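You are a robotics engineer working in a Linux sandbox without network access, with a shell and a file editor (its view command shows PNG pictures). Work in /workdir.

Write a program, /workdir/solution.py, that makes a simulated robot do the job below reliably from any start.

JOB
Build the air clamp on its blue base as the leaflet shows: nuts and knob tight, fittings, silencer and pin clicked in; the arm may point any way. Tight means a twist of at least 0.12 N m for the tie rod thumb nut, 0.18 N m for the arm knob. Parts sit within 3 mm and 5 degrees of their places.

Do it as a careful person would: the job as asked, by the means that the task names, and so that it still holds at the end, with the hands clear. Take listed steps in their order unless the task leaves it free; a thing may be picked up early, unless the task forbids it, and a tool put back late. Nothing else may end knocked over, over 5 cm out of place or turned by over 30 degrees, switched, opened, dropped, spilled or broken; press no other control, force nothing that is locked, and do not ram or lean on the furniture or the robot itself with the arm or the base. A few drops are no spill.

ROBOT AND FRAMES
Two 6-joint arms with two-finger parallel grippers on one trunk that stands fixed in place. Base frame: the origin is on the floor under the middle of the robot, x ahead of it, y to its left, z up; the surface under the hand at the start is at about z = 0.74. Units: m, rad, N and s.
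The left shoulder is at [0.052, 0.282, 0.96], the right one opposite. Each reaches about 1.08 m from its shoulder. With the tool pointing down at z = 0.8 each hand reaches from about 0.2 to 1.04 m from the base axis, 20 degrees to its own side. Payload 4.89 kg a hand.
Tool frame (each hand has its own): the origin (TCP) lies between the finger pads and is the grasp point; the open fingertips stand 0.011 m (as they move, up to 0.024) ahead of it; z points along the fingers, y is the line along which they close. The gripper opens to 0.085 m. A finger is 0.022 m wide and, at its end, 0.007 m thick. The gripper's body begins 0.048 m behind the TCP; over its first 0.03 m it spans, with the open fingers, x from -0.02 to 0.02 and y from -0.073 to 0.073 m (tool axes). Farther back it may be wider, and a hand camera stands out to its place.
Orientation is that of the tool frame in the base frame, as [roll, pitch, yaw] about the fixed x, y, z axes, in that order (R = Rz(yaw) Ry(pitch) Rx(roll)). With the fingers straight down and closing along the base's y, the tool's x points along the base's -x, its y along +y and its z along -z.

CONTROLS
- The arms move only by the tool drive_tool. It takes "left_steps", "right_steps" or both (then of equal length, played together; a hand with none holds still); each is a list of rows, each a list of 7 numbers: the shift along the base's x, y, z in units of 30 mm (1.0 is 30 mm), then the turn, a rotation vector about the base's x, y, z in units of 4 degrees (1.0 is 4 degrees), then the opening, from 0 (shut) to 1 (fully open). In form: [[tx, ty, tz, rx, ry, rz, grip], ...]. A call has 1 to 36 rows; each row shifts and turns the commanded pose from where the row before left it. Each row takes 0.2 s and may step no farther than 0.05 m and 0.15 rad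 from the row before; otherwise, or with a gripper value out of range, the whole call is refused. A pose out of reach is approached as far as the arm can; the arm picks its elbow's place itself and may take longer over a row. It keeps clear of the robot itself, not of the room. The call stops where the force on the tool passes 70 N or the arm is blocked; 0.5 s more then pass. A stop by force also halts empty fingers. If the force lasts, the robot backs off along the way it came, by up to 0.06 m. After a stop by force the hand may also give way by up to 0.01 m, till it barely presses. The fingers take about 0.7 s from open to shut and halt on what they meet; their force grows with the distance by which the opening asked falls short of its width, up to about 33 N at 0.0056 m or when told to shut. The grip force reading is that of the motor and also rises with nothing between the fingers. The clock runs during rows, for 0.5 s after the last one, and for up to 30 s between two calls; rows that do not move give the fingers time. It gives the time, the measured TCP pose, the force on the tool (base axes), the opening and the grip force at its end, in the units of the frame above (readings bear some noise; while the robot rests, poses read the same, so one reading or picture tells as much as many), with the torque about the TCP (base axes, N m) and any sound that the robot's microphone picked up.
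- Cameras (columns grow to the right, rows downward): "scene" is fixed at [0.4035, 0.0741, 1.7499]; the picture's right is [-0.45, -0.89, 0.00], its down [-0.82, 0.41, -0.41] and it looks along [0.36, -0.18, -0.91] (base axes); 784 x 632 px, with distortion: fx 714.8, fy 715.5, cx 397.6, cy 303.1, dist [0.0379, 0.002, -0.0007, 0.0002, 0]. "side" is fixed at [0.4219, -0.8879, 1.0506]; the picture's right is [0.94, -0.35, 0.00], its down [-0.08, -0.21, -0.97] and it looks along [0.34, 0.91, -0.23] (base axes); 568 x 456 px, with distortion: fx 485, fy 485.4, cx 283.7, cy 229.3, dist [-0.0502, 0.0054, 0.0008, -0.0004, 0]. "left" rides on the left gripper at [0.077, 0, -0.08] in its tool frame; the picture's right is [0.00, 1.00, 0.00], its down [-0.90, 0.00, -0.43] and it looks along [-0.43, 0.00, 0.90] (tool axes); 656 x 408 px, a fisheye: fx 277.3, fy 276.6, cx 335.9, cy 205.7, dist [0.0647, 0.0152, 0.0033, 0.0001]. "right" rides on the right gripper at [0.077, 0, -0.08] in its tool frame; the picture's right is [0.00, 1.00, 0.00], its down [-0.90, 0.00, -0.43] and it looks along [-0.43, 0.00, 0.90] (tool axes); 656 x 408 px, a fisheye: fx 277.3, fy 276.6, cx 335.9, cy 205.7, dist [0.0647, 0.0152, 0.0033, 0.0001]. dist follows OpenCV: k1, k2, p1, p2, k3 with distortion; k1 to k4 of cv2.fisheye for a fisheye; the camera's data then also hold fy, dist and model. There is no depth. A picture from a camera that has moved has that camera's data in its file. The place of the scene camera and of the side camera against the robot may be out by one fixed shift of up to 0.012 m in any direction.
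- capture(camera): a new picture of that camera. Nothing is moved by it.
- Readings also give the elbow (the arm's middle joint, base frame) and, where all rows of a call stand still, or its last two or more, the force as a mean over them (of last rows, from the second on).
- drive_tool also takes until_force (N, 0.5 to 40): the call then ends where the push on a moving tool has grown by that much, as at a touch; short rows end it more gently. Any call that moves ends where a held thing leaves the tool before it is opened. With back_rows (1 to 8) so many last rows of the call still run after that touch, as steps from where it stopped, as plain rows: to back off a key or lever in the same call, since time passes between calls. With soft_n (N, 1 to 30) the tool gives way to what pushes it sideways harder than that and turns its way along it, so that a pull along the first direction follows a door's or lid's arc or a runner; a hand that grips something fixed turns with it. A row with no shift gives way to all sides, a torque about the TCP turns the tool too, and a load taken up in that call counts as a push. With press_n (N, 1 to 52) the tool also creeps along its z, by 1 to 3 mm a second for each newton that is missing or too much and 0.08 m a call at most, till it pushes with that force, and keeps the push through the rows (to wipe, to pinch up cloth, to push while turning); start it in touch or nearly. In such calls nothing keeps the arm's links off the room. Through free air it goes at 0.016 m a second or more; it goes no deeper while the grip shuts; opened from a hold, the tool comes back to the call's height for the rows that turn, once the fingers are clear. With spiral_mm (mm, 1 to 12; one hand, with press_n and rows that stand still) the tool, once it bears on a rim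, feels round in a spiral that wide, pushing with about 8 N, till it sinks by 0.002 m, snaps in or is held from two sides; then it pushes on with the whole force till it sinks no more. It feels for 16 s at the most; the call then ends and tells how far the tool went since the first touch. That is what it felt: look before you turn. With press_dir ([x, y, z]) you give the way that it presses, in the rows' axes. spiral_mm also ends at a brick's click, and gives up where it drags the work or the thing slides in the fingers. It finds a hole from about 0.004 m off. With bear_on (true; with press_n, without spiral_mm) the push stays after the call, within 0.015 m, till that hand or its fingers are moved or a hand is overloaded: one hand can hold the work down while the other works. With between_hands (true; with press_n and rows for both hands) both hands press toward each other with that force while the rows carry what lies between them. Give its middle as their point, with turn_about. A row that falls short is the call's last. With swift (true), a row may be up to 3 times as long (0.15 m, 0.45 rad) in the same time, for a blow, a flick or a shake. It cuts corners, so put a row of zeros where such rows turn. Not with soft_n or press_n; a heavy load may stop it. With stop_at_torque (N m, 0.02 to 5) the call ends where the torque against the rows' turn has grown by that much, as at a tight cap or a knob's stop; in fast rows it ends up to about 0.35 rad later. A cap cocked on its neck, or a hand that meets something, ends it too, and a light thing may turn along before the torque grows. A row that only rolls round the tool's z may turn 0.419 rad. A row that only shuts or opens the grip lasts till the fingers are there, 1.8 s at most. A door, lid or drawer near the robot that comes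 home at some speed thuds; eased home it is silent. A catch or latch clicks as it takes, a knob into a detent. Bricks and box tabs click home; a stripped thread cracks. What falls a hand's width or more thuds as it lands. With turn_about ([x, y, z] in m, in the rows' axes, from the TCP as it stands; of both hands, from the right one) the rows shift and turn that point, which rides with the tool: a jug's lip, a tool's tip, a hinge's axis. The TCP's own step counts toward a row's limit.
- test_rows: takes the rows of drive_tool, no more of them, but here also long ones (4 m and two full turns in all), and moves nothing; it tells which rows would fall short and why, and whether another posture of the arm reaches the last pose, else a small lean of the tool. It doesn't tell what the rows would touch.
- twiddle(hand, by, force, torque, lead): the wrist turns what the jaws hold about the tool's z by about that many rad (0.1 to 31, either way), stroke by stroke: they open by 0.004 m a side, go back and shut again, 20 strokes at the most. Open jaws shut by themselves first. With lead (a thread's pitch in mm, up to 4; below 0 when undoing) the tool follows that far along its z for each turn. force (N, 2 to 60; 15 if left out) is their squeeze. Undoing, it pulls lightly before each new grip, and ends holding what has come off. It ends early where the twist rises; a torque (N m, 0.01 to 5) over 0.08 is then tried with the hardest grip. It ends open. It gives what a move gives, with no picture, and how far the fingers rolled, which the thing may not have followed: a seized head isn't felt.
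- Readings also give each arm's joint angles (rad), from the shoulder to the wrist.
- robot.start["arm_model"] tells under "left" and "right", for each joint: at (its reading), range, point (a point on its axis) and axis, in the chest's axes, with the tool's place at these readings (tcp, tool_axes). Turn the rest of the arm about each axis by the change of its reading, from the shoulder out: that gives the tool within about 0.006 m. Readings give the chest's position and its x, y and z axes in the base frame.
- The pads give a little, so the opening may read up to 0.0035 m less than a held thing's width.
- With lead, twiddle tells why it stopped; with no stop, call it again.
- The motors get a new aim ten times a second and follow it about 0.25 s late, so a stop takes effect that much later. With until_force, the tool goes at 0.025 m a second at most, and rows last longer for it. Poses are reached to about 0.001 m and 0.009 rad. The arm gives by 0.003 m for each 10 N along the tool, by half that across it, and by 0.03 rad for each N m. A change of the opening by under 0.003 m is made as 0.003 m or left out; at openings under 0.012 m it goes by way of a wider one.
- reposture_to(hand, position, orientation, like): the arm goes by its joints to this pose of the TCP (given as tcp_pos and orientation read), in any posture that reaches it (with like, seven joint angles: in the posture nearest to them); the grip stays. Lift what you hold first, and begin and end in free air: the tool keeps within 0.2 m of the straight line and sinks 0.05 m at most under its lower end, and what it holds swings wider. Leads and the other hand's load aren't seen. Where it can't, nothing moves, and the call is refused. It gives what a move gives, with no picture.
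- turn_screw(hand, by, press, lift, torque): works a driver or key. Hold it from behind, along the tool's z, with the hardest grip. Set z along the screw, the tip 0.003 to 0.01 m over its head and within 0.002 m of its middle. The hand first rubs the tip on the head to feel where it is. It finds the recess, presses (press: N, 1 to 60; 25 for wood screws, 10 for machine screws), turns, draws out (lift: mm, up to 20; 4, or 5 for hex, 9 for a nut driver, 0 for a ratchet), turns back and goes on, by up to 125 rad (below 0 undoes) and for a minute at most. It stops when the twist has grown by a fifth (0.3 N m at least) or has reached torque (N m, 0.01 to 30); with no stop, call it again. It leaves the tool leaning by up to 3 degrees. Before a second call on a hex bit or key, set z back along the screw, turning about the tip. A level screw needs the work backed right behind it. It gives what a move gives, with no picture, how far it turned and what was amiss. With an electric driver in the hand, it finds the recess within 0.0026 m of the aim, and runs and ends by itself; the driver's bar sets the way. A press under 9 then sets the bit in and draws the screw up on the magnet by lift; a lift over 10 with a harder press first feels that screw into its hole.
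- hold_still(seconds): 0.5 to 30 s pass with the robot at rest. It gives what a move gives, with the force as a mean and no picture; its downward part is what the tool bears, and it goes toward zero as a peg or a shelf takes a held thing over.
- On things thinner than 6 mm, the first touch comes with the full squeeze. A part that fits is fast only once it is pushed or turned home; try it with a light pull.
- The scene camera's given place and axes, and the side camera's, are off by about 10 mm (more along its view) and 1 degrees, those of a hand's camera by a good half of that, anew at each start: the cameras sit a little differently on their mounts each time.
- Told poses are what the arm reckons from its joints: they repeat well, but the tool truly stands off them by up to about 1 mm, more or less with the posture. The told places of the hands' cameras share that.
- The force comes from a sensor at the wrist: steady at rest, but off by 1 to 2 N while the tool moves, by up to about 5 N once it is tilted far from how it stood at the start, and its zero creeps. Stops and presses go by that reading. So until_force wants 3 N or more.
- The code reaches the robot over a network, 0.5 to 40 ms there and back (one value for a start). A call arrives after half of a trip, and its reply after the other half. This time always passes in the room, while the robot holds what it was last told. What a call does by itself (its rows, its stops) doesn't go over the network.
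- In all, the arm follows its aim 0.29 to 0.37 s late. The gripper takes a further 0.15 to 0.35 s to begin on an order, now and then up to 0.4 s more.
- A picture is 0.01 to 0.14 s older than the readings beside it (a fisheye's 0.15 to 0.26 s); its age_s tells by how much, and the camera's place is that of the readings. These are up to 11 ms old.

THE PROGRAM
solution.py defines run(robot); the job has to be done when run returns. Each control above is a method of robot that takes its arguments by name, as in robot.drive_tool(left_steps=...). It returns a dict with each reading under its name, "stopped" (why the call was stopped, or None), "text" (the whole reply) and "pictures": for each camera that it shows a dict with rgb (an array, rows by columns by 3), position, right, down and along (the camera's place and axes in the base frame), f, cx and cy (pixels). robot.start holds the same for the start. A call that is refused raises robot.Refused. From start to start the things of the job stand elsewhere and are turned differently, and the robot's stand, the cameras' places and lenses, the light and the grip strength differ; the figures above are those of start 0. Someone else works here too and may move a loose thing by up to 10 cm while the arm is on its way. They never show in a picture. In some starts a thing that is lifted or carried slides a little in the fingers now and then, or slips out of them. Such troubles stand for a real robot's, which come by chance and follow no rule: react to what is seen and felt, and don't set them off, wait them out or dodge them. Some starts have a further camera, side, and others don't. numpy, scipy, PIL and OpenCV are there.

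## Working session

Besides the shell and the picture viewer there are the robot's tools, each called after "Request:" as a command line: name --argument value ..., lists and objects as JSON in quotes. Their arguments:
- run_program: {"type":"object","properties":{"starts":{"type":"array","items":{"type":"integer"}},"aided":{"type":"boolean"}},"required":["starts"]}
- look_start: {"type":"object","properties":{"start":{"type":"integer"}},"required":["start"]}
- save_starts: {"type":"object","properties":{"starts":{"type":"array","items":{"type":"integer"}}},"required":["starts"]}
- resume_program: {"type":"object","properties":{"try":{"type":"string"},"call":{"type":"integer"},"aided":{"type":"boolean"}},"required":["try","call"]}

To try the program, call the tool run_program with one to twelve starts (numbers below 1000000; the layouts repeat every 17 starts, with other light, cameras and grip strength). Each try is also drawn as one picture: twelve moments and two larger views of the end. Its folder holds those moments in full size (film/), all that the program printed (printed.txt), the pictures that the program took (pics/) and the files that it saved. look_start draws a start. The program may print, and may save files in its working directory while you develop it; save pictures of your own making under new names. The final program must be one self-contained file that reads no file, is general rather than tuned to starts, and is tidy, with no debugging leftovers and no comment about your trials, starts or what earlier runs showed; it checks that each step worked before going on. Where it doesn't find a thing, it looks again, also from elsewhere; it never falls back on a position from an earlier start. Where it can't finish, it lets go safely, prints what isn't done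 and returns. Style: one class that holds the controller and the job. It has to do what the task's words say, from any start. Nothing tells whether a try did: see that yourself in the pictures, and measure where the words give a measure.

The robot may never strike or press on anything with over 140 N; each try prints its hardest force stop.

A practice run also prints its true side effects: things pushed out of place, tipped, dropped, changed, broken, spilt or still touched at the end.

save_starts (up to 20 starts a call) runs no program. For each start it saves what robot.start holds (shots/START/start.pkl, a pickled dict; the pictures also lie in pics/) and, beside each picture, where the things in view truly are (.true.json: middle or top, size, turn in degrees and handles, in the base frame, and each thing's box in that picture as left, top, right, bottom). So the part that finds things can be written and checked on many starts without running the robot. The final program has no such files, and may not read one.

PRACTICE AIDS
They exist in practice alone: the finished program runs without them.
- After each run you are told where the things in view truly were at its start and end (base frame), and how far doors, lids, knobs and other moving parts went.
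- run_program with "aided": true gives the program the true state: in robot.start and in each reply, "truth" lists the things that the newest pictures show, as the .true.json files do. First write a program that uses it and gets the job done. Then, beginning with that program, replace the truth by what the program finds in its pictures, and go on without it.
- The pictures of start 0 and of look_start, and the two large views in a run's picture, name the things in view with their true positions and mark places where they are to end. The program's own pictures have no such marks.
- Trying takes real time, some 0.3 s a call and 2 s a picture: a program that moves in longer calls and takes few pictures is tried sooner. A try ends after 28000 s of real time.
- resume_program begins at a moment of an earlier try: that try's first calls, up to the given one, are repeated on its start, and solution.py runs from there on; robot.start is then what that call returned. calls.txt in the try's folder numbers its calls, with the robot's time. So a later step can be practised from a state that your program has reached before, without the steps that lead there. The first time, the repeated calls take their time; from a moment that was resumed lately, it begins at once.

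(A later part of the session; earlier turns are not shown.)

```bash
cd /workdir; ls; wc -l src/parts/*.py; cat src/parts/a_model.py
```

```text
ba.pkl
cal_all.pkl
cal_l0.pkl
cal_r0.pkl
devbase.py
devfull.py
dims.pkl
dv.py
efit.py
kin.py
lib.py
mont.py
pics
rect.py
runs
shots
solution.py
src
start0
t1.py
t2.py
t3.py
t4.py
t5.py
t6.py
t7.py
t8.py
u1.py
u2.py
u3.py
u4.py
u5.py
u6.py
u7.py
u8.py
u9.py
v
  379 src/parts/a_model.py
   95 src/parts/b_init.py
  162 src/parts/c_vision.py
  110 src/parts/d_find.py
  104 src/parts/e_plan.py
  850 total
"""Builds the air clamp on its blue base with two arms.

The parts are found in the hand cameras' pictures by fitting solid models to edges and colours. Each
part is gripped, carried and lowered under force guard, and checked in its place before the next one.
Lengths are in m, except in the models' definitions (mm). A hand's pose is [x, y, z, yaw, tilt]: the
fingers lean by tilt degrees from straight down toward the heading yaw, and close on a level line.
"""
import itertools
from types import SimpleNamespace

import cv2
import numpy as np
from scipy.ndimage import gaussian_filter1d
from scipy.optimize import least_squares
from scipy.spatial.distance import cdist
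from scipy.spatial.transform import Rotation

MM = 0.001
TABLE = 0.74
UP = np.array([0.0, 0.0, 1.0])
SIDE = {'left': 1, 'right': -1}
FULL_OPENING = 0.085
MOST_STRETCH = 0.807
MOST_ROLL = 168
CAMERA_PLACE = np.array([0.077, 0.0, -0.0795])
CAMERA_AXES = Rotation.from_euler('xyz', [-25.5, 0, 90], degrees=True).as_matrix()

# Colours as logarithms against the table's: (red - green, blue - green, brightness) and their spreads.
COLOURS = {
    'blue': ((-0.55, 0.47, -0.65), (0.25, 0.16, 0.55)),
    'azure': ((-0.25, 0.28, -0.5), (0.15, 0.13, 0.5)),
    'green': ((-0.5, -0.38, -0.33), (0.17, 0.14, 0.45)),
    'yellow': ((0.16, -1.1, -0.2), (0.12, 0.38, 0.45)),
    'red': ((0.7, -0.07, -0.7), (0.3, 0.11, 0.6)),
    'brass': ((0.135, -0.44, -0.55), (0.09, 0.18, 0.55)),
    'orange': ((0.33, -0.45, -0.35), (0.11, 0.18, 0.45)),
    'black': ((0.01, -0.01, -1.15), (0.09, 0.09, 0.42)),
    'hole': ((0.0, 0.0, -1.6), (0.2, 0.2, 0.9)),
    'white': ((0.03, -0.03, 0.35), (0.07, 0.07, 0.2)),
    'grey': ((-0.01, -0.04, -0.25), (0.06, 0.07, 0.45)),
}


def block(colour, z0, z1, half_x, half_y, at=(0, 0), bore=0, holes=(), squares=()):
    """An upright box with a central bore and further holes (x, y, half width)."""
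    return SimpleNamespace(colour=colour, z0=z0, z1=z1, half=(half_x, half_y), radii=None, at=at,
                           bore=bore, holes=holes, squares=squares)


def disc(colour, z0, z1, radius, at=(0, 0), bore=0, top_radius=None):
    """An upright cylinder or cone with a central bore."""
    return SimpleNamespace(colour=colour, z0=z0, z1=z1, half=(radius, radius), at=at, bore=bore,
                           radii=(radius, top_radius or radius), holes=(), squares=())


def spread(low, high, step, most=99):
    """The middles of equal pieces of about this step between low and high."""
    count = int(np.clip(round((high - low) / step), 1, most))
    return low + (np.arange(count) + 0.5) * (high - low) / count


def circle(x, y, z, radius, step=2.5):
    """Points and tangents along a level circle."""
    angle = spread(0, 2 * np.pi, min(step / radius, 0.7), 36)
    cos, sin = np.cos(angle), np.sin(angle)
    return np.c_[x + radius * cos, y + radius * sin, z + 0 * cos, -sin, cos, 0 * cos]


def line(start, end, step=3.0, most=20):
    """Points and tangents along a straight line."""
    start, way = np.array(start, float), np.subtract(end, start)
    length = np.linalg.norm(way)
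    along = spread(0, length, step, most)[:, None] / length
    return np.hstack([start + along * way, np.tile(way / length, (len(along), 1))])


def corners(x, y, half_x, half_y):
    return [(x + i * half_x, y + j * half_y) for i, j in ((-1, -1), (1, -1), (1, 1), (-1, 1))]


def rectangle(x, y, z, half_x, half_y):
    ends = corners(x, y, half_x, half_y)
    return np.vstack([line((*a, z), (*b, z)) for a, b in zip(ends, ends[1:] + ends[:1])])


def solid_edges(solid):
    (x, y), levels = solid.at, (solid.z0, solid.z1)
    if solid.radii:
        edges = [circle(x, y, z, radius) for z, radius in zip(levels, solid.radii)]
    else:
        edges = [rectangle(x, y, z, *solid.half) for z in levels]
        edges += [line((*at, solid.z0), (*at, solid.z1)) for at in corners(x, y, *solid.half)]
    for z in levels:
        edges += [circle(u, v, z, radius) for u, v, radius in [*solid.holes, (x, y, solid.bore)] if radius]
        edges += [rectangle(u, v, z, half, half) for u, v, half in solid.squares]
    return np.vstack(edges)


def solid_skin(solid, step):
    """Points spread over a solid's faces, clear of its edges and holes."""
    (x, y), (half_x, half_y) = solid.at, solid.half
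    heights = spread(solid.z0, solid.z1, step)
    if solid.radii:
        widths = np.interp(heights, (solid.z0, solid.z1), solid.radii)
        sides = np.vstack([circle(x, y, z, radius, step) for z, radius in zip(heights, widths)])
        ends = np.vstack([circle(x, y, z, radius, step) for z, outer in zip((solid.z0, solid.z1), solid.radii)
                          for radius in spread(solid.bore, outer, step)])
        return np.vstack([sides, ends])[:, :3]
    xs, ys = x + spread(-half_x, half_x, step), y + spread(-half_y, half_y, step)
    ends = np.array(list(itertools.product(xs, ys, (solid.z0, solid.z1))))
    for u, v, radius in [*solid.holes, *solid.squares, (x, y, solid.bore)]:
        ends = ends[np.hypot(ends[:, 0] - u, ends[:, 1] - v) > 1.15 * radius]
    return np.vstack([ends, list(itertools.product((x - half_x, x + half_x), ys, heights)),
                      list(itertools.product(xs, (y - half_y, y + half_y), heights))])


def solid_table(solids):
    """One row per solid: middle, half sizes, outer radius and bore radius."""
    return MM * np.array([[*s.at, (s.z0 + s.z1) / 2, *s.half, (s.z1 - s.z0) / 2,
                           s.half[0] if s.radii else 1e3, s.bore] for s in solids])


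def model(*solids, period=0, step=4.0):
    """A thing's shape about the middle of its foot. It looks the same after a turn by period degrees."""
    edges = np.vstack([solid_edges(solid) for solid in solids if solid.colour != 'mirror']) * ([MM] * 3 + [1] * 3)
    skins = [MM * solid_skin(solid, step) for solid in solids]
    skin = np.vstack(skins)
    colours = np.concatenate([[solid.colour] * len(points) for solid, points in zip(solids, skins)])
    cloud = np.vstack([skin] + [MM * solid_edges(solid)[:, :3] for solid in solids])
    return SimpleNamespace(solids=solids, table=solid_table(solids), edges=edges, skin=skin, colours=colours,
                           cloud=cloud, period=period, height=cloud[:, 2].max(),
                           radius=np.hypot(cloud[:, 0], cloud[:, 1]).max())


TIE_RODS = corners(0, 0, 19, 36)
PORTS = [(-51, 0), (-51, 34), (-51, -34)]
ROD_HOLES = [(x, y, 3.25) for x, y in TIE_RODS]
MODELS = {
    'base': model(block('mirror', 0, 10, 59, 64, at=(-15, 0)),
                  block('blue', 10, 25.8, 45.5, 46, at=(-18.7, 0), holes=[(x, y, 4.1) for x, y in PORTS]),
                  disc('steel', 26, 32, 6.2), *[disc('mirror', 26, 111, 3, at=at) for at in TIE_RODS], period=360),
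    'gasket': model(block('green', 0, 3, 27, 45.9, bore=20.2, holes=ROD_HOLES), period=180),
    'barrel': model(block('grey', 0, 50, 27, 45.9, bore=19.8, holes=ROD_HOLES), period=180),
    'head': model(block('blue', 0, 17.8, 26.9, 45.9, bore=10.2, holes=ROD_HOLES), period=180),
    'buffer ring': model(disc('yellow', 0, 7.7, 13.8, bore=7.35)),
    'piston ring': model(disc('red', 0, 7.7, 17.9, bore=7.45)),
    'wiper': model(disc('black', 0, 7.4, 11.9, bore=7.3)),
    'bush': model(disc('brass', 0, 17, 9.8, bore=7.3), disc('brass', 17, 23.7, 14, bore=7.3)),
    'piston rod': model(disc('brass', 0, 13.7, 19.3), disc('steel', 14, 94, 6.9),
                        disc('mirror', 94, 106.5, 5.5), disc('steel', 106.5, 119, 3.9)),
    'nut': model(disc('grey', 0, 21.8, 7.75, bore=3.05)),
    'knob': model(disc('black', 0, 5.7, 8.6, bore=4.1), disc('black', 5.7, 17.7, 13.3, bore=4.1)),
    'arm': model(block('red', 0, 13.8, 42.8, 10.85, holes=[(32, 0, 4.15)], squares=[(-29, 0, 4.65)]), period=360),
    'pin': model(disc('mirror', 0, 25, 4), disc('white', 25, 41, 8)),
    'fitting': model(disc('mirror', 0, 9, 3.9), disc('mirror', 9, 25, 7.5), disc('azure', 25, 30, 6.6, bore=2.6)),
    'silencer': model(disc('mirror', 0, 9, 3.9), disc('orange', 9, 35, 7, top_radius=4.5)),
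    'gasket rack': model(block('black', 0, 4, 78, 34), *[block('black', 4, 13.5, 78, 4, at=(0, y)) for y in (-30, 30)],
                         period=180, step=6),
    'fitting rack': model(block('black', 0, 30, 78, 14), block('mirror', 0, 7, 98, 10), period=180, step=6),
    'leaflet': model(block('white', -2, 0, 148, 210, at=(148, 0)), block('mirror', -120, -2, 148, 220, at=(148, 0)),
                     period=360, step=14),
}

# What gives a thing away from above: a colour at a height, between two radii (mm).
SIGNS = {
    'base': ('blue', 26, 0, 55), 'leaflet': ('white', 60, 0, 60), 'gasket': ('green', 3, 20, 40),
    'head': ('blue', 18, 10, 40), 'arm': ('red', 14, 14, 44), 'buffer ring': ('yellow', 8, 7, 14),
    'piston ring': ('red', 8, 7, 18), 'silencer': ('orange', 28, 0, 6), 'fitting': ('azure', 30, 0, 7),
    'piston rod': ('brass', 14, 7, 19), 'bush': ('brass', 24, 7, 14), 'barrel': ('hole', 50, 0, 19),
    'knob': ('black', 18, 0, 13), 'wiper': ('black', 7, 0, 12), 'pin': ('white', 41, 0, 8),
    'nut': ('hole', 22, 0, 3),
}
LEAFLET_LEAN = 57
RACK_TOP = TABLE + 14 * MM
RACK_HOLES = TABLE + 21 * MM
WORK_AREA = np.array([[0.5, -0.68], [1.16, 0.62]])


def grip(width, low, top, yaw=0, aside=0):
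    """Where the fingers take a part: its width there, the heights of the fingertips and of the face's top,
    the hand's yaw against the part, and the offset of the fingers' middle along their closing line."""
    return SimpleNamespace(width=width * MM, low=low * MM, top=top * MM, yaw=yaw, aside=aside * MM)


GRIPS = {
    'buffer ring': [grip(27.8, 1.2, 8)], 'piston ring': [grip(35.8, 1.2, 8)], 'wiper': [grip(23.8, 1.2, 7.5)],
    'gasket': [grip(54, -5, 3, 90)], 'barrel': [grip(54, 24, 50, 90)], 'head': [grip(54, 2, 18, 90)],
    'piston rod': [grip(14, 68, 94)], 'bush': [grip(28, 17.2, 24)], 'nut': [grip(15.7, 11, 22)],
    'knob': [grip(26.6, 6.5, 18)], 'arm': [grip(21.8, 2, 14), grip(21.8, 2, 14, 180)],
    'pin': [grip(16, 27, 41)], 'fitting': [grip(15, 12, 25)], 'silencer': [grip(13, 12, 25)],
}
SQUARE_GRIP = grip(8.8, 96, 106.5)
SPARE_OPENING = 0.013
TILTS = (0, 3, 5, 7, 10, 14, 18, 22, 26, 30, 34, 38, 42, 46, -5, -10, -16, -22, -28, -34, -40, -46)


def step(kind, seat, top, gate, at=(0, 0), fall=0, finish=None):
    """One part's way in, as heights of its foot over the table (mm): where it rests, where it first meets
    what guides it and where the guide is tightest; and how far it may slide down by itself."""
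    return SimpleNamespace(kind=kind, at=MM * np.r_[at, seat], top=(top - seat) * MM, gate=(gate - seat) * MM,
                           fall=fall * MM, finish=finish)


STEPS = [
    step('buffer ring', 26, 32, 32, fall=2), step('gasket', 26, 111, 111, fall=50),
    step('barrel', 29, 111, 111, fall=20), step('piston rod', 34, 111, 79, fall=5),
    step('piston ring', 48, 154, 128, fall=48), step('buffer ring', 56, 154, 128, fall=40),
    step('gasket', 79, 154, 111, fall=20), step('head', 82, 154, 111, fall=10),
    step('bush', 84, 154, 128, fall=10), step('wiper', 108, 154, 128, fall=8),
    *[step('nut', 106, 111, 111, at=at, finish='screw') for at in TIE_RODS],
    step('arm', 128, 154, 141, fall=3), step('knob', 149, 154, 154, finish='screw'),
    step('silencer', 18, 26, 26, at=PORTS[0], finish='click'),
    *[step('fitting', 18, 26, 26, at=at, finish='click') for at in PORTS[1:]],
    step('pin', 118, 142, 142, finish='click'),
]


def turn(degrees, axis=UP):
    return cv2.Rodrigues(np.radians(degrees) * np.asarray(axis, float))[0]


def wrap(degrees, period=360):
    return (degrees + period / 2) % period - period / 2


def thing(kind, place, axes=np.eye(3), state='loose'):
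    return SimpleNamespace(kind=kind, model=MODELS[kind], place=np.array(place, float), axes=np.array(axes),
                           state=state)


def heading(item):
    return np.degrees(np.arctan2(item.axes[1, 0], item.axes[0, 0]))


def fingertip(opening):
    """How far the fingertips stand ahead of the TCP."""
    return 0.024 - 0.05715 * (1 - np.sqrt(1 - (opening / 0.1143 - 0.1) ** 2))


def gripper_table(opening, shorter=0):
    """The hand as solids in its tool frame: body, wrist, camera, its bracket, links and, last, the fingers."""
    half, tip = opening / MM / 2, fingertip(opening) / MM
    solids = [block('black', -78, -38, 22, 73), disc('black', -200, -78, 42),
              block('black', -120, -70, 25, 25, at=(90, 0)), block('black', -130, -80, 63, 20, at=(3, 0))]
    solids += [block('black', -48, tip - 36, 19.5, 14, at=(0, side * (half + 18))) for side in (-1, 1)]
    solids += [block('black', tip - 38, tip - shorter / MM, 11, 3.75, at=(0, side * (half + 3.75))) for side in (-1, 1)]
    return solid_table(solids)


def distance(table, points):
    """The signed distance of each point from the nearest of some solids, in their frame."""
    offset = np.abs(points[:, None] - table[:, :3])
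    radial = np.hypot(offset[..., 0], offset[..., 1])
    beyond = offset - table[:, 3:6]
    beyond[..., 0] = np.maximum(beyond[..., 0], np.where(table[:, 7] > 0, table[:, 7] - radial, -1))
    outside = np.linalg.norm(np.maximum(beyond, 0), axis=2) + np.minimum(beyond.max(2), 0)
    return np.maximum(outside, radial - table[:, 6]).min(1)


def hidden(table, points, eye, grow):
    """Which points some solids, grown by a margin, hide from the eye; all in the solids' frame."""
    start, ray = points[:, None] - table[:, :3], (eye - points + 1e-9)[:, None]
    near, far = (-table[:, 3:6] - grow - start) / ray, (table[:, 3:6] + grow - start) / ray
    level = (ray[..., :2] ** 2).sum(2)
    middle = -(start * ray)[..., :2].sum(2) / level
    miss = ((start + middle[..., None] * ray)[..., :2] ** 2).sum(2)
    outer = np.sqrt(np.maximum((table[:, 6] + grow) ** 2 - miss, 0) / level)
    inner = np.sqrt(np.maximum(np.maximum(table[:, 7] - grow, 0) ** 2 * (table[:, 7] > 0) - miss, 0) / level)
    enter = np.maximum(np.minimum(near, far).max(2), np.maximum(middle - outer, 0))
    leave = np.minimum(np.maximum(near, far).min(2), np.minimum(middle + outer, 1))
    return ((leave > enter) & ((enter < middle - inner) | (leave > middle + inner))).any(1)


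def outline(item, eye):
    """Points and tangents of a thing's edges and of its round solids' rims as seen from the eye."""
    local = (eye - item.place) @ item.axes / MM
    edges = [item.model.edges]
    for solid in item.model.solids:
        x, y = local[:2] - solid.at
        if solid.radii and solid.colour != 'mirror' and np.hypot(x, y) > 2 * solid.radii[0]:
            for side in (-1, 1):
                angle = np.arctan2(y, x) + side * np.arccos(solid.radii[0] / np.hypot(x, y))
                ends = [(solid.at[0] + radius * np.cos(angle), solid.at[1] + radius * np.sin(angle), z)
                        for radius, z in zip(solid.radii, (solid.z0, solid.z1))]
                edges.append(line(*ends, most=12) * ([MM] * 3 + [1] * 3))
    edges = np.vstack(edges)
    return edges[:, :3] @ item.axes.T + item.place, edges[:, 3:] @ item.axes.T


def tool_axes(pose):
    (cos_y, cos_t), (sin_y, sin_t) = np.cos(np.radians(pose[3:5])), np.sin(np.radians(pose[3:5]))
    return np.array([[-cos_y * cos_t, -sin_y, cos_y * sin_t], [-sin_y * cos_t, cos_y, sin_y * sin_t],
                     [-sin_t, 0, -cos_t]])


def posture(hand, pose):
    """The arm at a pose: its stretch from the shoulder, its bearing, its last joint's angle, and its links."""
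    side, (_, closing, fingers) = SIDE[hand], tool_axes(pose).T
    shoulder, wrist = np.array([0.06, 0.42 * side, 0.96]), pose[:3] - 0.242 * fingers
    x, y = (wrist - shoulder)[:2]
    bearing = np.arctan2(y, x) + side * np.arcsin(0.1333 / max(np.hypot(x, y), 0.14))
    ahead, across = np.array([[np.cos(bearing), np.sin(bearing), 0], [-np.sin(bearing), np.cos(bearing), 0]])
    link = ahead * -fingers[2] + UP * (fingers @ ahead)
    link /= np.linalg.norm(link)
    knuckle = wrist - 0.0997 * link
    forearm = knuckle + side * 0.1333 * across
    stretch = np.linalg.norm(forearm - shoulder)
    out, part = (forearm - shoulder) / stretch, (0.425 ** 2 - 0.392 ** 2 + stretch ** 2) / (2 * stretch)
    elbow = shoulder + part * out + np.sqrt(max(0.425 ** 2 - part ** 2, 0)) * (UP * (out @ ahead) - ahead * out[2])
    turned = pose[3] - np.degrees(bearing)
    roll = np.degrees(np.arctan2(-link @ closing, -link @ tool_axes(pose)[:, 0]))
    return SimpleNamespace(stretch=stretch, ahead=ahead, bearing=np.degrees(bearing), roll=turned + wrap(roll - turned),
                           joints=np.array([elbow, forearm, knuckle, wrist]))


def within_reach(hand, pose):
    arm = posture(hand, pose)
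    return 0.3 < arm.stretch <= MOST_STRETCH + MM and abs(arm.roll) < MOST_ROLL


def drawn_in(hand, pose):
    """The pose, drawn toward the shoulder as far as the arm's length demands."""
    pose = np.array(pose, float)
    for _ in range(8):
        arm = posture(hand, pose)
        if arm.stretch <= MOST_STRETCH + MM:
            break
        pose[:3] -= arm.ahead * (arm.stretch - MOST_STRETCH)
    return pose


def unwound(hand, pose):
    """The pose with the one of its equal yaws that the last joint reaches."""
    pose = np.array(pose, float)
    pose[3] -= 360 * round(posture(hand, pose).roll / 360)
    return pose


def grip_pose(hold, place, yaw, tilt):
    """The hand's pose for a grip on an upright part. The more it tilts, the nearer to the part's axis
    its lowest corner goes, so that the pads still bear on a flat part."""
    pose = np.r_[place, yaw, tilt]
    axes, lean, sign = tool_axes(pose), np.radians(abs(tilt)), 1 if tilt >= 0 else -1
    back = np.clip(0.17 * (hold.top - hold.low) / max(np.tan(lean), 1e-6), 2 * MM, 11 * MM * np.cos(lean))
    corner = place + hold.low * UP - sign * back * turn(yaw)[:, 0] + hold.aside * axes[:, 1]
    corner[2] = max(corner[2], TABLE + 0.7 * MM)
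    pose[:3] = corner - sign * 11 * MM * axes[:, 0] - fingertip(hold.width) * axes[:, 2]
    return pose


def between(start, end, step, angle, eased=False):
    """Poses from after start up to end, no more than a step and an angle apart."""
    way = end - start
    count = max(np.linalg.norm(way[:3]) / step, np.linalg.norm(way[3:]) / angle)
    shares = np.linspace(0, 1, int(np.ceil(count * (1.5 if eased else 1))) + 1)[1:]
    return list(start + np.outer(shares ** 2 * (3 - 2 * shares) if eased else shares, way))


def points_of(item):
    return item.model.cloud @ item.axes.T + item.place


def raised(pose, rise):
    return pose + np.array([0, 0, rise, 0, 0])


def colour_match(tones, colour):
    """How well table-relative tones fit a colour, from 0 to 1."""
    middle, width = np.float32(COLOURS[colour])
    return np.exp(-0.5 * (((tones - middle) / width) ** 2).sum(-1))


def sample(image, pixels):
    """The image's values at the nearest pixels."""
    columns = np.clip(np.rint(pixels[..., 0]).astype(np.intp), 0, image.shape[1] - 1)
    rows = np.clip(np.rint(pixels[..., 1]).astype(np.intp), 0, image.shape[0] - 1)
    return image[rows, columns]
```

```bash
cd /workdir; cat src/parts/b_init.py src/parts/c_vision.py
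```

```text
class Unfinished(Exception):
    """The job cannot go on."""


class ClampBuilder:
    """The controller of both arms and the job."""

    def __init__(self, robot):
        self.robot = robot
        self.readings = robot.start
        self.asked = {hand: FULL_OPENING for hand in SIDE}
        self.errors = {hand: np.zeros((3, 3)) for hand in SIDE}
        self.grey = {hand: np.full(3, 128.0) for hand in SIDE}
        self.things = []
        self.base = None
        self.held = None
        self.at_work = None

    def note(self, *words):
        pass

    # ---------------------------------------------------------------- moving

    def tool(self, hand):
        """The tool's measured place and axes."""
        return (self.readings[hand + '_tcp_pos'] + self.errors[hand][2],
                Rotation.from_euler('xyz', self.readings[hand + '_orientation']).as_matrix())

    def pose(self, hand):
        (place, axes), joints = self.tool(hand), self.readings[hand + '_joint angles']
        about = SIDE[hand] * np.degrees(joints[6] - joints[0])
        yaw = about + wrap(np.degrees(np.arctan2(-axes[0, 1], axes[1, 1])) - about)
        return np.r_[place, yaw, np.degrees(np.arctan2(-axes[2, 0], -axes[2, 2]))]

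    def opening(self, hand):
        return self.readings[hand + '_opening']

    def drive(self, hand, poses, rest=0, **options):
        """Takes a hand through poses, a row each, then rests some rows. Tells whether it ran to the end."""
        (place, axes), rows = self.tool(hand), []
        for pose in poses:
            twist = Rotation.from_matrix(tool_axes(pose) @ axes.T).as_rotvec(degrees=True)
            rows.append([*(pose[:3] - place) / 0.03, *twist / 4])
            place, axes = pose[:3], tool_axes(pose)
        rows = [[float(value) for value in (*row, self.asked[hand] / FULL_OPENING)] for row in rows + [[0] * 6] * rest]
        for first in range(0, len(rows), 36):
            self.readings = self.robot.drive_tool(**{hand + '_steps': rows[first:first + 36]}, **options)
            if self.readings['stopped']:
                return False
        return True

    def set_fingers(self, hand, opening):
        self.asked[hand] = min(opening, FULL_OPENING)
        self.drive(hand, [], rest=2)

    def settle(self, hand, goal, within=0.3 * MM):
        """Takes out what a move has left of level error."""
        for _ in range(4):
            error = self.pose(hand) - goal
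            self.note('settle', error[:3] * 1000, error[3:])
            if np.linalg.norm(error[:2]) < within and abs(error[2]) < MM and abs(error[3:]).max() < 0.5:
                break
            self.drive(hand, between(self.pose(hand), goal, 0.01, 3), rest=1)

    def feel(self, hand, goal, force):
        """Moves slowly toward the goal, but stops at a touch. Tells whether it got there."""
        return self.drive(hand, between(self.pose(hand), goal, 4.5 * MM, 2), until_force=force)

    def travel(self, hand, goal, opening=None):
        """Takes a hand through free air to the goal. Tells whether it got there."""
        self.take_turn(hand)
        return self.follow(hand, self.route(hand, goal, opening), opening)

    def follow(self, hand, stations, opening=None):
        pace, poses = 0.03 if self.held else 0.042, []
        for start, end in zip(stations, stations[1:]):
            poses += [drawn_in(hand, pose) for pose in between(start, end, pace, 7, eased=True)]
        self.asked[hand] = self.asked[hand] if opening is None else min(opening, FULL_OPENING)
        return self.drive(hand, poses, rest=2) and np.linalg.norm((self.pose(hand) - stations[-1])[:3]) < 4 * MM

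    def take_turn(self, hand):
        """Only one arm is over the work at a time: the other one goes to its side first."""
        if self.at_work not in (hand, None):
            self.park(self.at_work)
        self.at_work = hand

    def park(self, hand):
        if not self.follow(hand, self.route(hand, np.array([0.5, 0.58 * SIDE[hand], 1.0, 0, 0]))):
            raise Unfinished(f'the {hand} hand did not get to its side')
        if self.at_work == hand:
            self.at_work = None

    def look(self, hand):
        return self.make_view(hand, self.robot.capture(camera=hand)['pictures'][hand], self.readings)

    # ---------------------------------------------------------------- pictures

    def make_view(self, hand, picture, readings):
        """Prepares a picture: the camera's told place, colours against the table's, and edge directions."""
        tool = Rotation.from_euler('xyz', readings[hand + '_orientation']).as_matrix()
        tcp = np.array(readings[hand + '_tcp_pos'])
        told = np.array([picture['right'], picture['down'], picture['along']]).T
        view = SimpleNamespace(
            hand=hand, lens=picture, tool=tool, tcp=tcp, gripper=gripper_table(readings[hand + '_opening']),
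            told_axes=Rotation.from_matrix([told, tool @ CAMERA_AXES]).mean().as_matrix(),
            told_eye=(np.array(picture['position']) + tcp + tool @ CAMERA_PLACE) / 2)
        rgb = picture['rgb'].astype(np.float32)
        smooth = cv2.GaussianBlur(rgb, (0, 0), 0.9)
        rows, columns = np.indices(rgb.shape[:2])
        view.usable = np.hypot((columns - picture['cx']) / picture['f'], (rows - picture['cy']) / picture['fy']) < 1.15
        view.usable[:4] = view.usable[-4:] = view.usable[:, :4] = view.usable[:, -4:] = False
        table = np.array(list(itertools.product(spread(0.6, 1.0, 0.015), spread(-0.55, 0.55, 0.015), [TABLE])))
        table = table[self.visible(view, table, ())]
        grey = np.median(sample(smooth, self.project(view, table)), axis=0) if len(table) > 30 else self.grey[hand]
        self.grey[hand] = grey
        view.image = rgb * (128 / grey)
        logs = np.log((smooth / grey + 0.06) / 1.06)
        view.tones = np.dstack([logs[..., 0] - logs[..., 1], logs[..., 2] - logs[..., 1], logs.mean(2)])
        slope = (cv2.Sobel(logs, -1, 1, 0) + 1j * cv2.Sobel(logs, -1, 0, 1)) / 8
        view.edges = ((slope ** 2).mean(2) / ((abs(slope) ** 2).mean(2) + 0.025 ** 2)).astype(np.complex64)
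        return view

    def camera(self, view):
        """The camera's place and axes, with the errors of its mount and of its arm taken out."""
        shift, twist, arm_error = self.errors[view.hand]
        return view.told_eye + view.told_axes @ shift + arm_error, view.told_axes @ cv2.Rodrigues(twist)[0]

    def project(self, view, points):
        eye, axes = self.camera(view)
        local, lens = (points - eye) @ axes, view.lens
        off_axis = np.hypot(local[..., 0], local[..., 1]) + 1e-12
        angle = np.arctan2(off_axis, local[..., 2])
        scale = angle * np.polyval([*lens['dist'][::-1], 1], angle * angle) / off_axis
        return local[..., :2] * scale[..., None] * (lens['f'], lens['fy']) + (lens['cx'], lens['cy'])

    def visible(self, view, points, things, own=None):
        """Which points lie in the picture, hidden neither by the fingers nor by these things."""
        eye = self.camera(view)[0]
        seen = sample(view.usable, self.project(view, points))
        seen[seen] = ~hidden(np.delete(view.gripper, 2, 0), (points[seen] - view.tcp) @ view.tool,
                             (eye - view.tcp) @ view.tool, 2.5 * MM)
        if own is not None:
            seen[seen] = ~hidden(own.model.table, (points[seen] - own.place) @ own.axes,
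                                 (eye - own.place) @ own.axes, -0.3 * MM)
        if not seen.any():
            return seen
        rays = points[seen] - eye
        rays /= np.linalg.norm(rays, axis=1, keepdims=True)
        for other in things:
            toward = other.place + other.axes[:, 2] * other.model.height / 2 - eye
            size = np.hypot(other.model.radius, other.model.height / 2)
            if other is not own and seen.any() and toward @ toward - max((rays @ toward).max(), 0) ** 2 < size ** 2:
                seen[seen] = ~hidden(other.model.table, (points[seen] - other.place) @ other.axes,
                                     (eye - other.place) @ other.axes, 0.7 * MM)
        return seen

    def seen_edges(self, view, item):
        """A thing's visible edge points, with their pixels and the edges' normals in the picture."""
        points, tangents = outline(item, self.camera(view)[0])
        seen = self.visible(view, points, self.things, item)
        points, tangents = points[seen], tangents[seen]
        pixels = self.project(view, points)
        along = self.project(view, points + 1e-4 * tangents) - pixels
        normals = np.c_[along[:, 1], -along[:, 0]] / (np.linalg.norm(along, axis=1, keepdims=True) + 1e-12)
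        return points, pixels, normals

    def pixel_slopes(self, view, points):
        """How far the points' pixels move for a shift along each axis: points by axes by 2."""
        return (self.project(view, points[:, None] + 1e-5 * np.eye(3)) - self.project(view, points)[:, None]) / 1e-5

    # ---------------------------------------------------------------- fitting models to pictures

    def scores(self, item, views, shifts=np.zeros((1, 3))):
        """How well edges and colours bear out the thing after each shift, and how many points tell."""
        edge_sum, colour_sum, edge_count, colour_count = 0.0, 0.0, 0, 0
        coloured = np.flatnonzero(np.isin(item.model.colours, list(COLOURS)))
        coloured = coloured[np.linspace(0, len(coloured) - 1, min(len(coloured), 150)).astype(int)]
        skin, colours = item.model.skin[coloured] @ item.axes.T + item.place, item.model.colours[coloured]
        for view in views:
            points, pixels, normals = self.seen_edges(view, item)
            moved = pixels[:, None] + shifts @ self.pixel_slopes(view, points)
            edge_sum += (((normals @ [1, -1j]) ** 2) @ sample(view.edges, moved)).real
            edge_count += len(points)
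            seen = self.visible(view, skin, self.things, item)
            for colour in set(colours[seen]):
                points = skin[seen & (colours == colour)]
                moved = self.project(view, points)[:, None] + shifts @ self.pixel_slopes(view, points)
                colour_sum += colour_match(sample(view.tones, moved), colour).sum(0)
            colour_count += seen.sum()
        return edge_sum / max(edge_count, 1), colour_sum / max(colour_count, 1) + 0 * edge_sum, edge_count

    def search(self, item, views, reach, step, angles=(0,), rises=(0,)):
        """Moves the thing to the best of the level shifts within reach, the rises and the turns by these angles."""
        line_up = np.arange(-round(reach / step), round(reach / step) + 1) * step
        shifts = np.array(list(itertools.product(line_up, line_up, rises)))
        axes, results = item.axes, []
        for angle in angles:
            item.axes = turn(angle) @ axes
            edge, colour, _ = self.scores(item, views, shifts)
            total = edge + colour
            results.append((total.max(), angle, total.argmax()))
        best, angle, index = max(results)
        item.place, item.axes = item.place + shifts[index], turn(angle) @ axes
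        return best

    @staticmethod
    def edge_offsets(view, pixels, normals, reach):
        """The offset along each normal to the edge in the picture, and whether there is one."""
        steps = np.arange(-reach - 2, reach + 2.01, 0.25)
        profile = 0
        for aside in (-0.7, 0, 0.7):
            grid = (pixels + aside * normals[:, ::-1] * (1, -1))[:, None] + normals[:, None] * steps[:, None]
            profile = profile + cv2.remap(view.image, grid.astype(np.float32), None, cv2.INTER_CUBIC) / 3
        slope = 4 * np.linalg.norm(gaussian_filter1d(profile, 2.0, axis=1, order=1), axis=2)
        before, here, after = slope[:, 7:-9], slope[:, 8:-8], slope[:, 9:-7]
        rank = np.sqrt(here) * ((here >= before) & (here > after)) * np.exp(-0.5 * (steps[8:-8] / reach) ** 2)
        at = np.arange(len(pixels)), rank.argmax(1)
        between = 0.5 * (before[at] - after[at]) / np.minimum(before[at] - 2 * here[at] + after[at], -1e-6)
        return steps[8:-8][at[1]] + 0.25 * between.clip(-1, 1), (rank[at] > 0) & (here[at] > 5)

    def refine(self, items, views, freedom=(5, 5, 0, 0, 0, 5), reaches=(3, 2, 1.5, 1.5), calibrate=False):
        """Fits the things' poses to the edges; freedom is how far they may shift (mm) and turn (degrees).

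        With calibrate, the errors of the cameras' mounts and of the arms are fitted too.
        """
        freedom = np.maximum(freedom, 1e-4) * np.repeat([MM, np.pi / 180], 3)
        leeway = np.repeat([0.01, 0.02, 0.0003], 3) * (1 if calibrate else 1e-6)
        prior = np.r_[leeway, leeway, np.tile(freedom, len(items))] ** -2
        total = np.zeros(len(prior))
        for reach in reaches:
            slopes, offsets = [np.zeros((0, len(prior)))], [np.zeros(0)]
            for view, (index, item) in itertools.product(views, enumerate(items)):
                if np.linalg.norm(item.place - view.told_eye) > 0.5:
                    continue
                points, pixels, normals = self.seen_edges(view, item)
                if len(points) < 6:
                    continue
                offset, found = self.edge_offsets(view, pixels, normals, reach)
                points, (eye, axes) = points[found], self.camera(view)
                pull = np.einsum('nij,nj->ni', self.pixel_slopes(view, points), normals[found])
                rows, first = np.zeros((len(points), len(prior))), 9 * (view.hand == 'right')
                rows[:, first:first + 9] = -np.c_[pull @ axes, np.cross(points - eye, pull) @ axes, pull]
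                rows[:, 18 + 6 * index:24 + 6 * index] = np.c_[pull, np.cross(points - item.place, pull)]
                slopes.append(rows)
                offsets.append(offset[found])
            slopes, offsets, step = np.vstack(slopes), np.concatenate(offsets), np.zeros(len(prior))
            for scale in (1, 0.5, 0.3, 0.3):
                weighted = slopes.T / (1 + ((offsets - slopes @ step) / (scale * reach)) ** 2)
                step = np.linalg.solve(weighted @ slopes + np.diag(prior), weighted @ offsets - prior * total)
            total += step
            for item, change in zip(items, step[18:].reshape(-1, 6)):
                item.place, item.axes = item.place + change[:3], cv2.Rodrigues(change[3:])[0] @ item.axes
            if calibrate:
                for hand, change in zip(SIDE, step[:18].reshape(2, 3, 3)):
                    self.errors[hand] += change
        self.misfit = np.median(abs(offsets - slopes @ step)) if len(offsets) else 9
```

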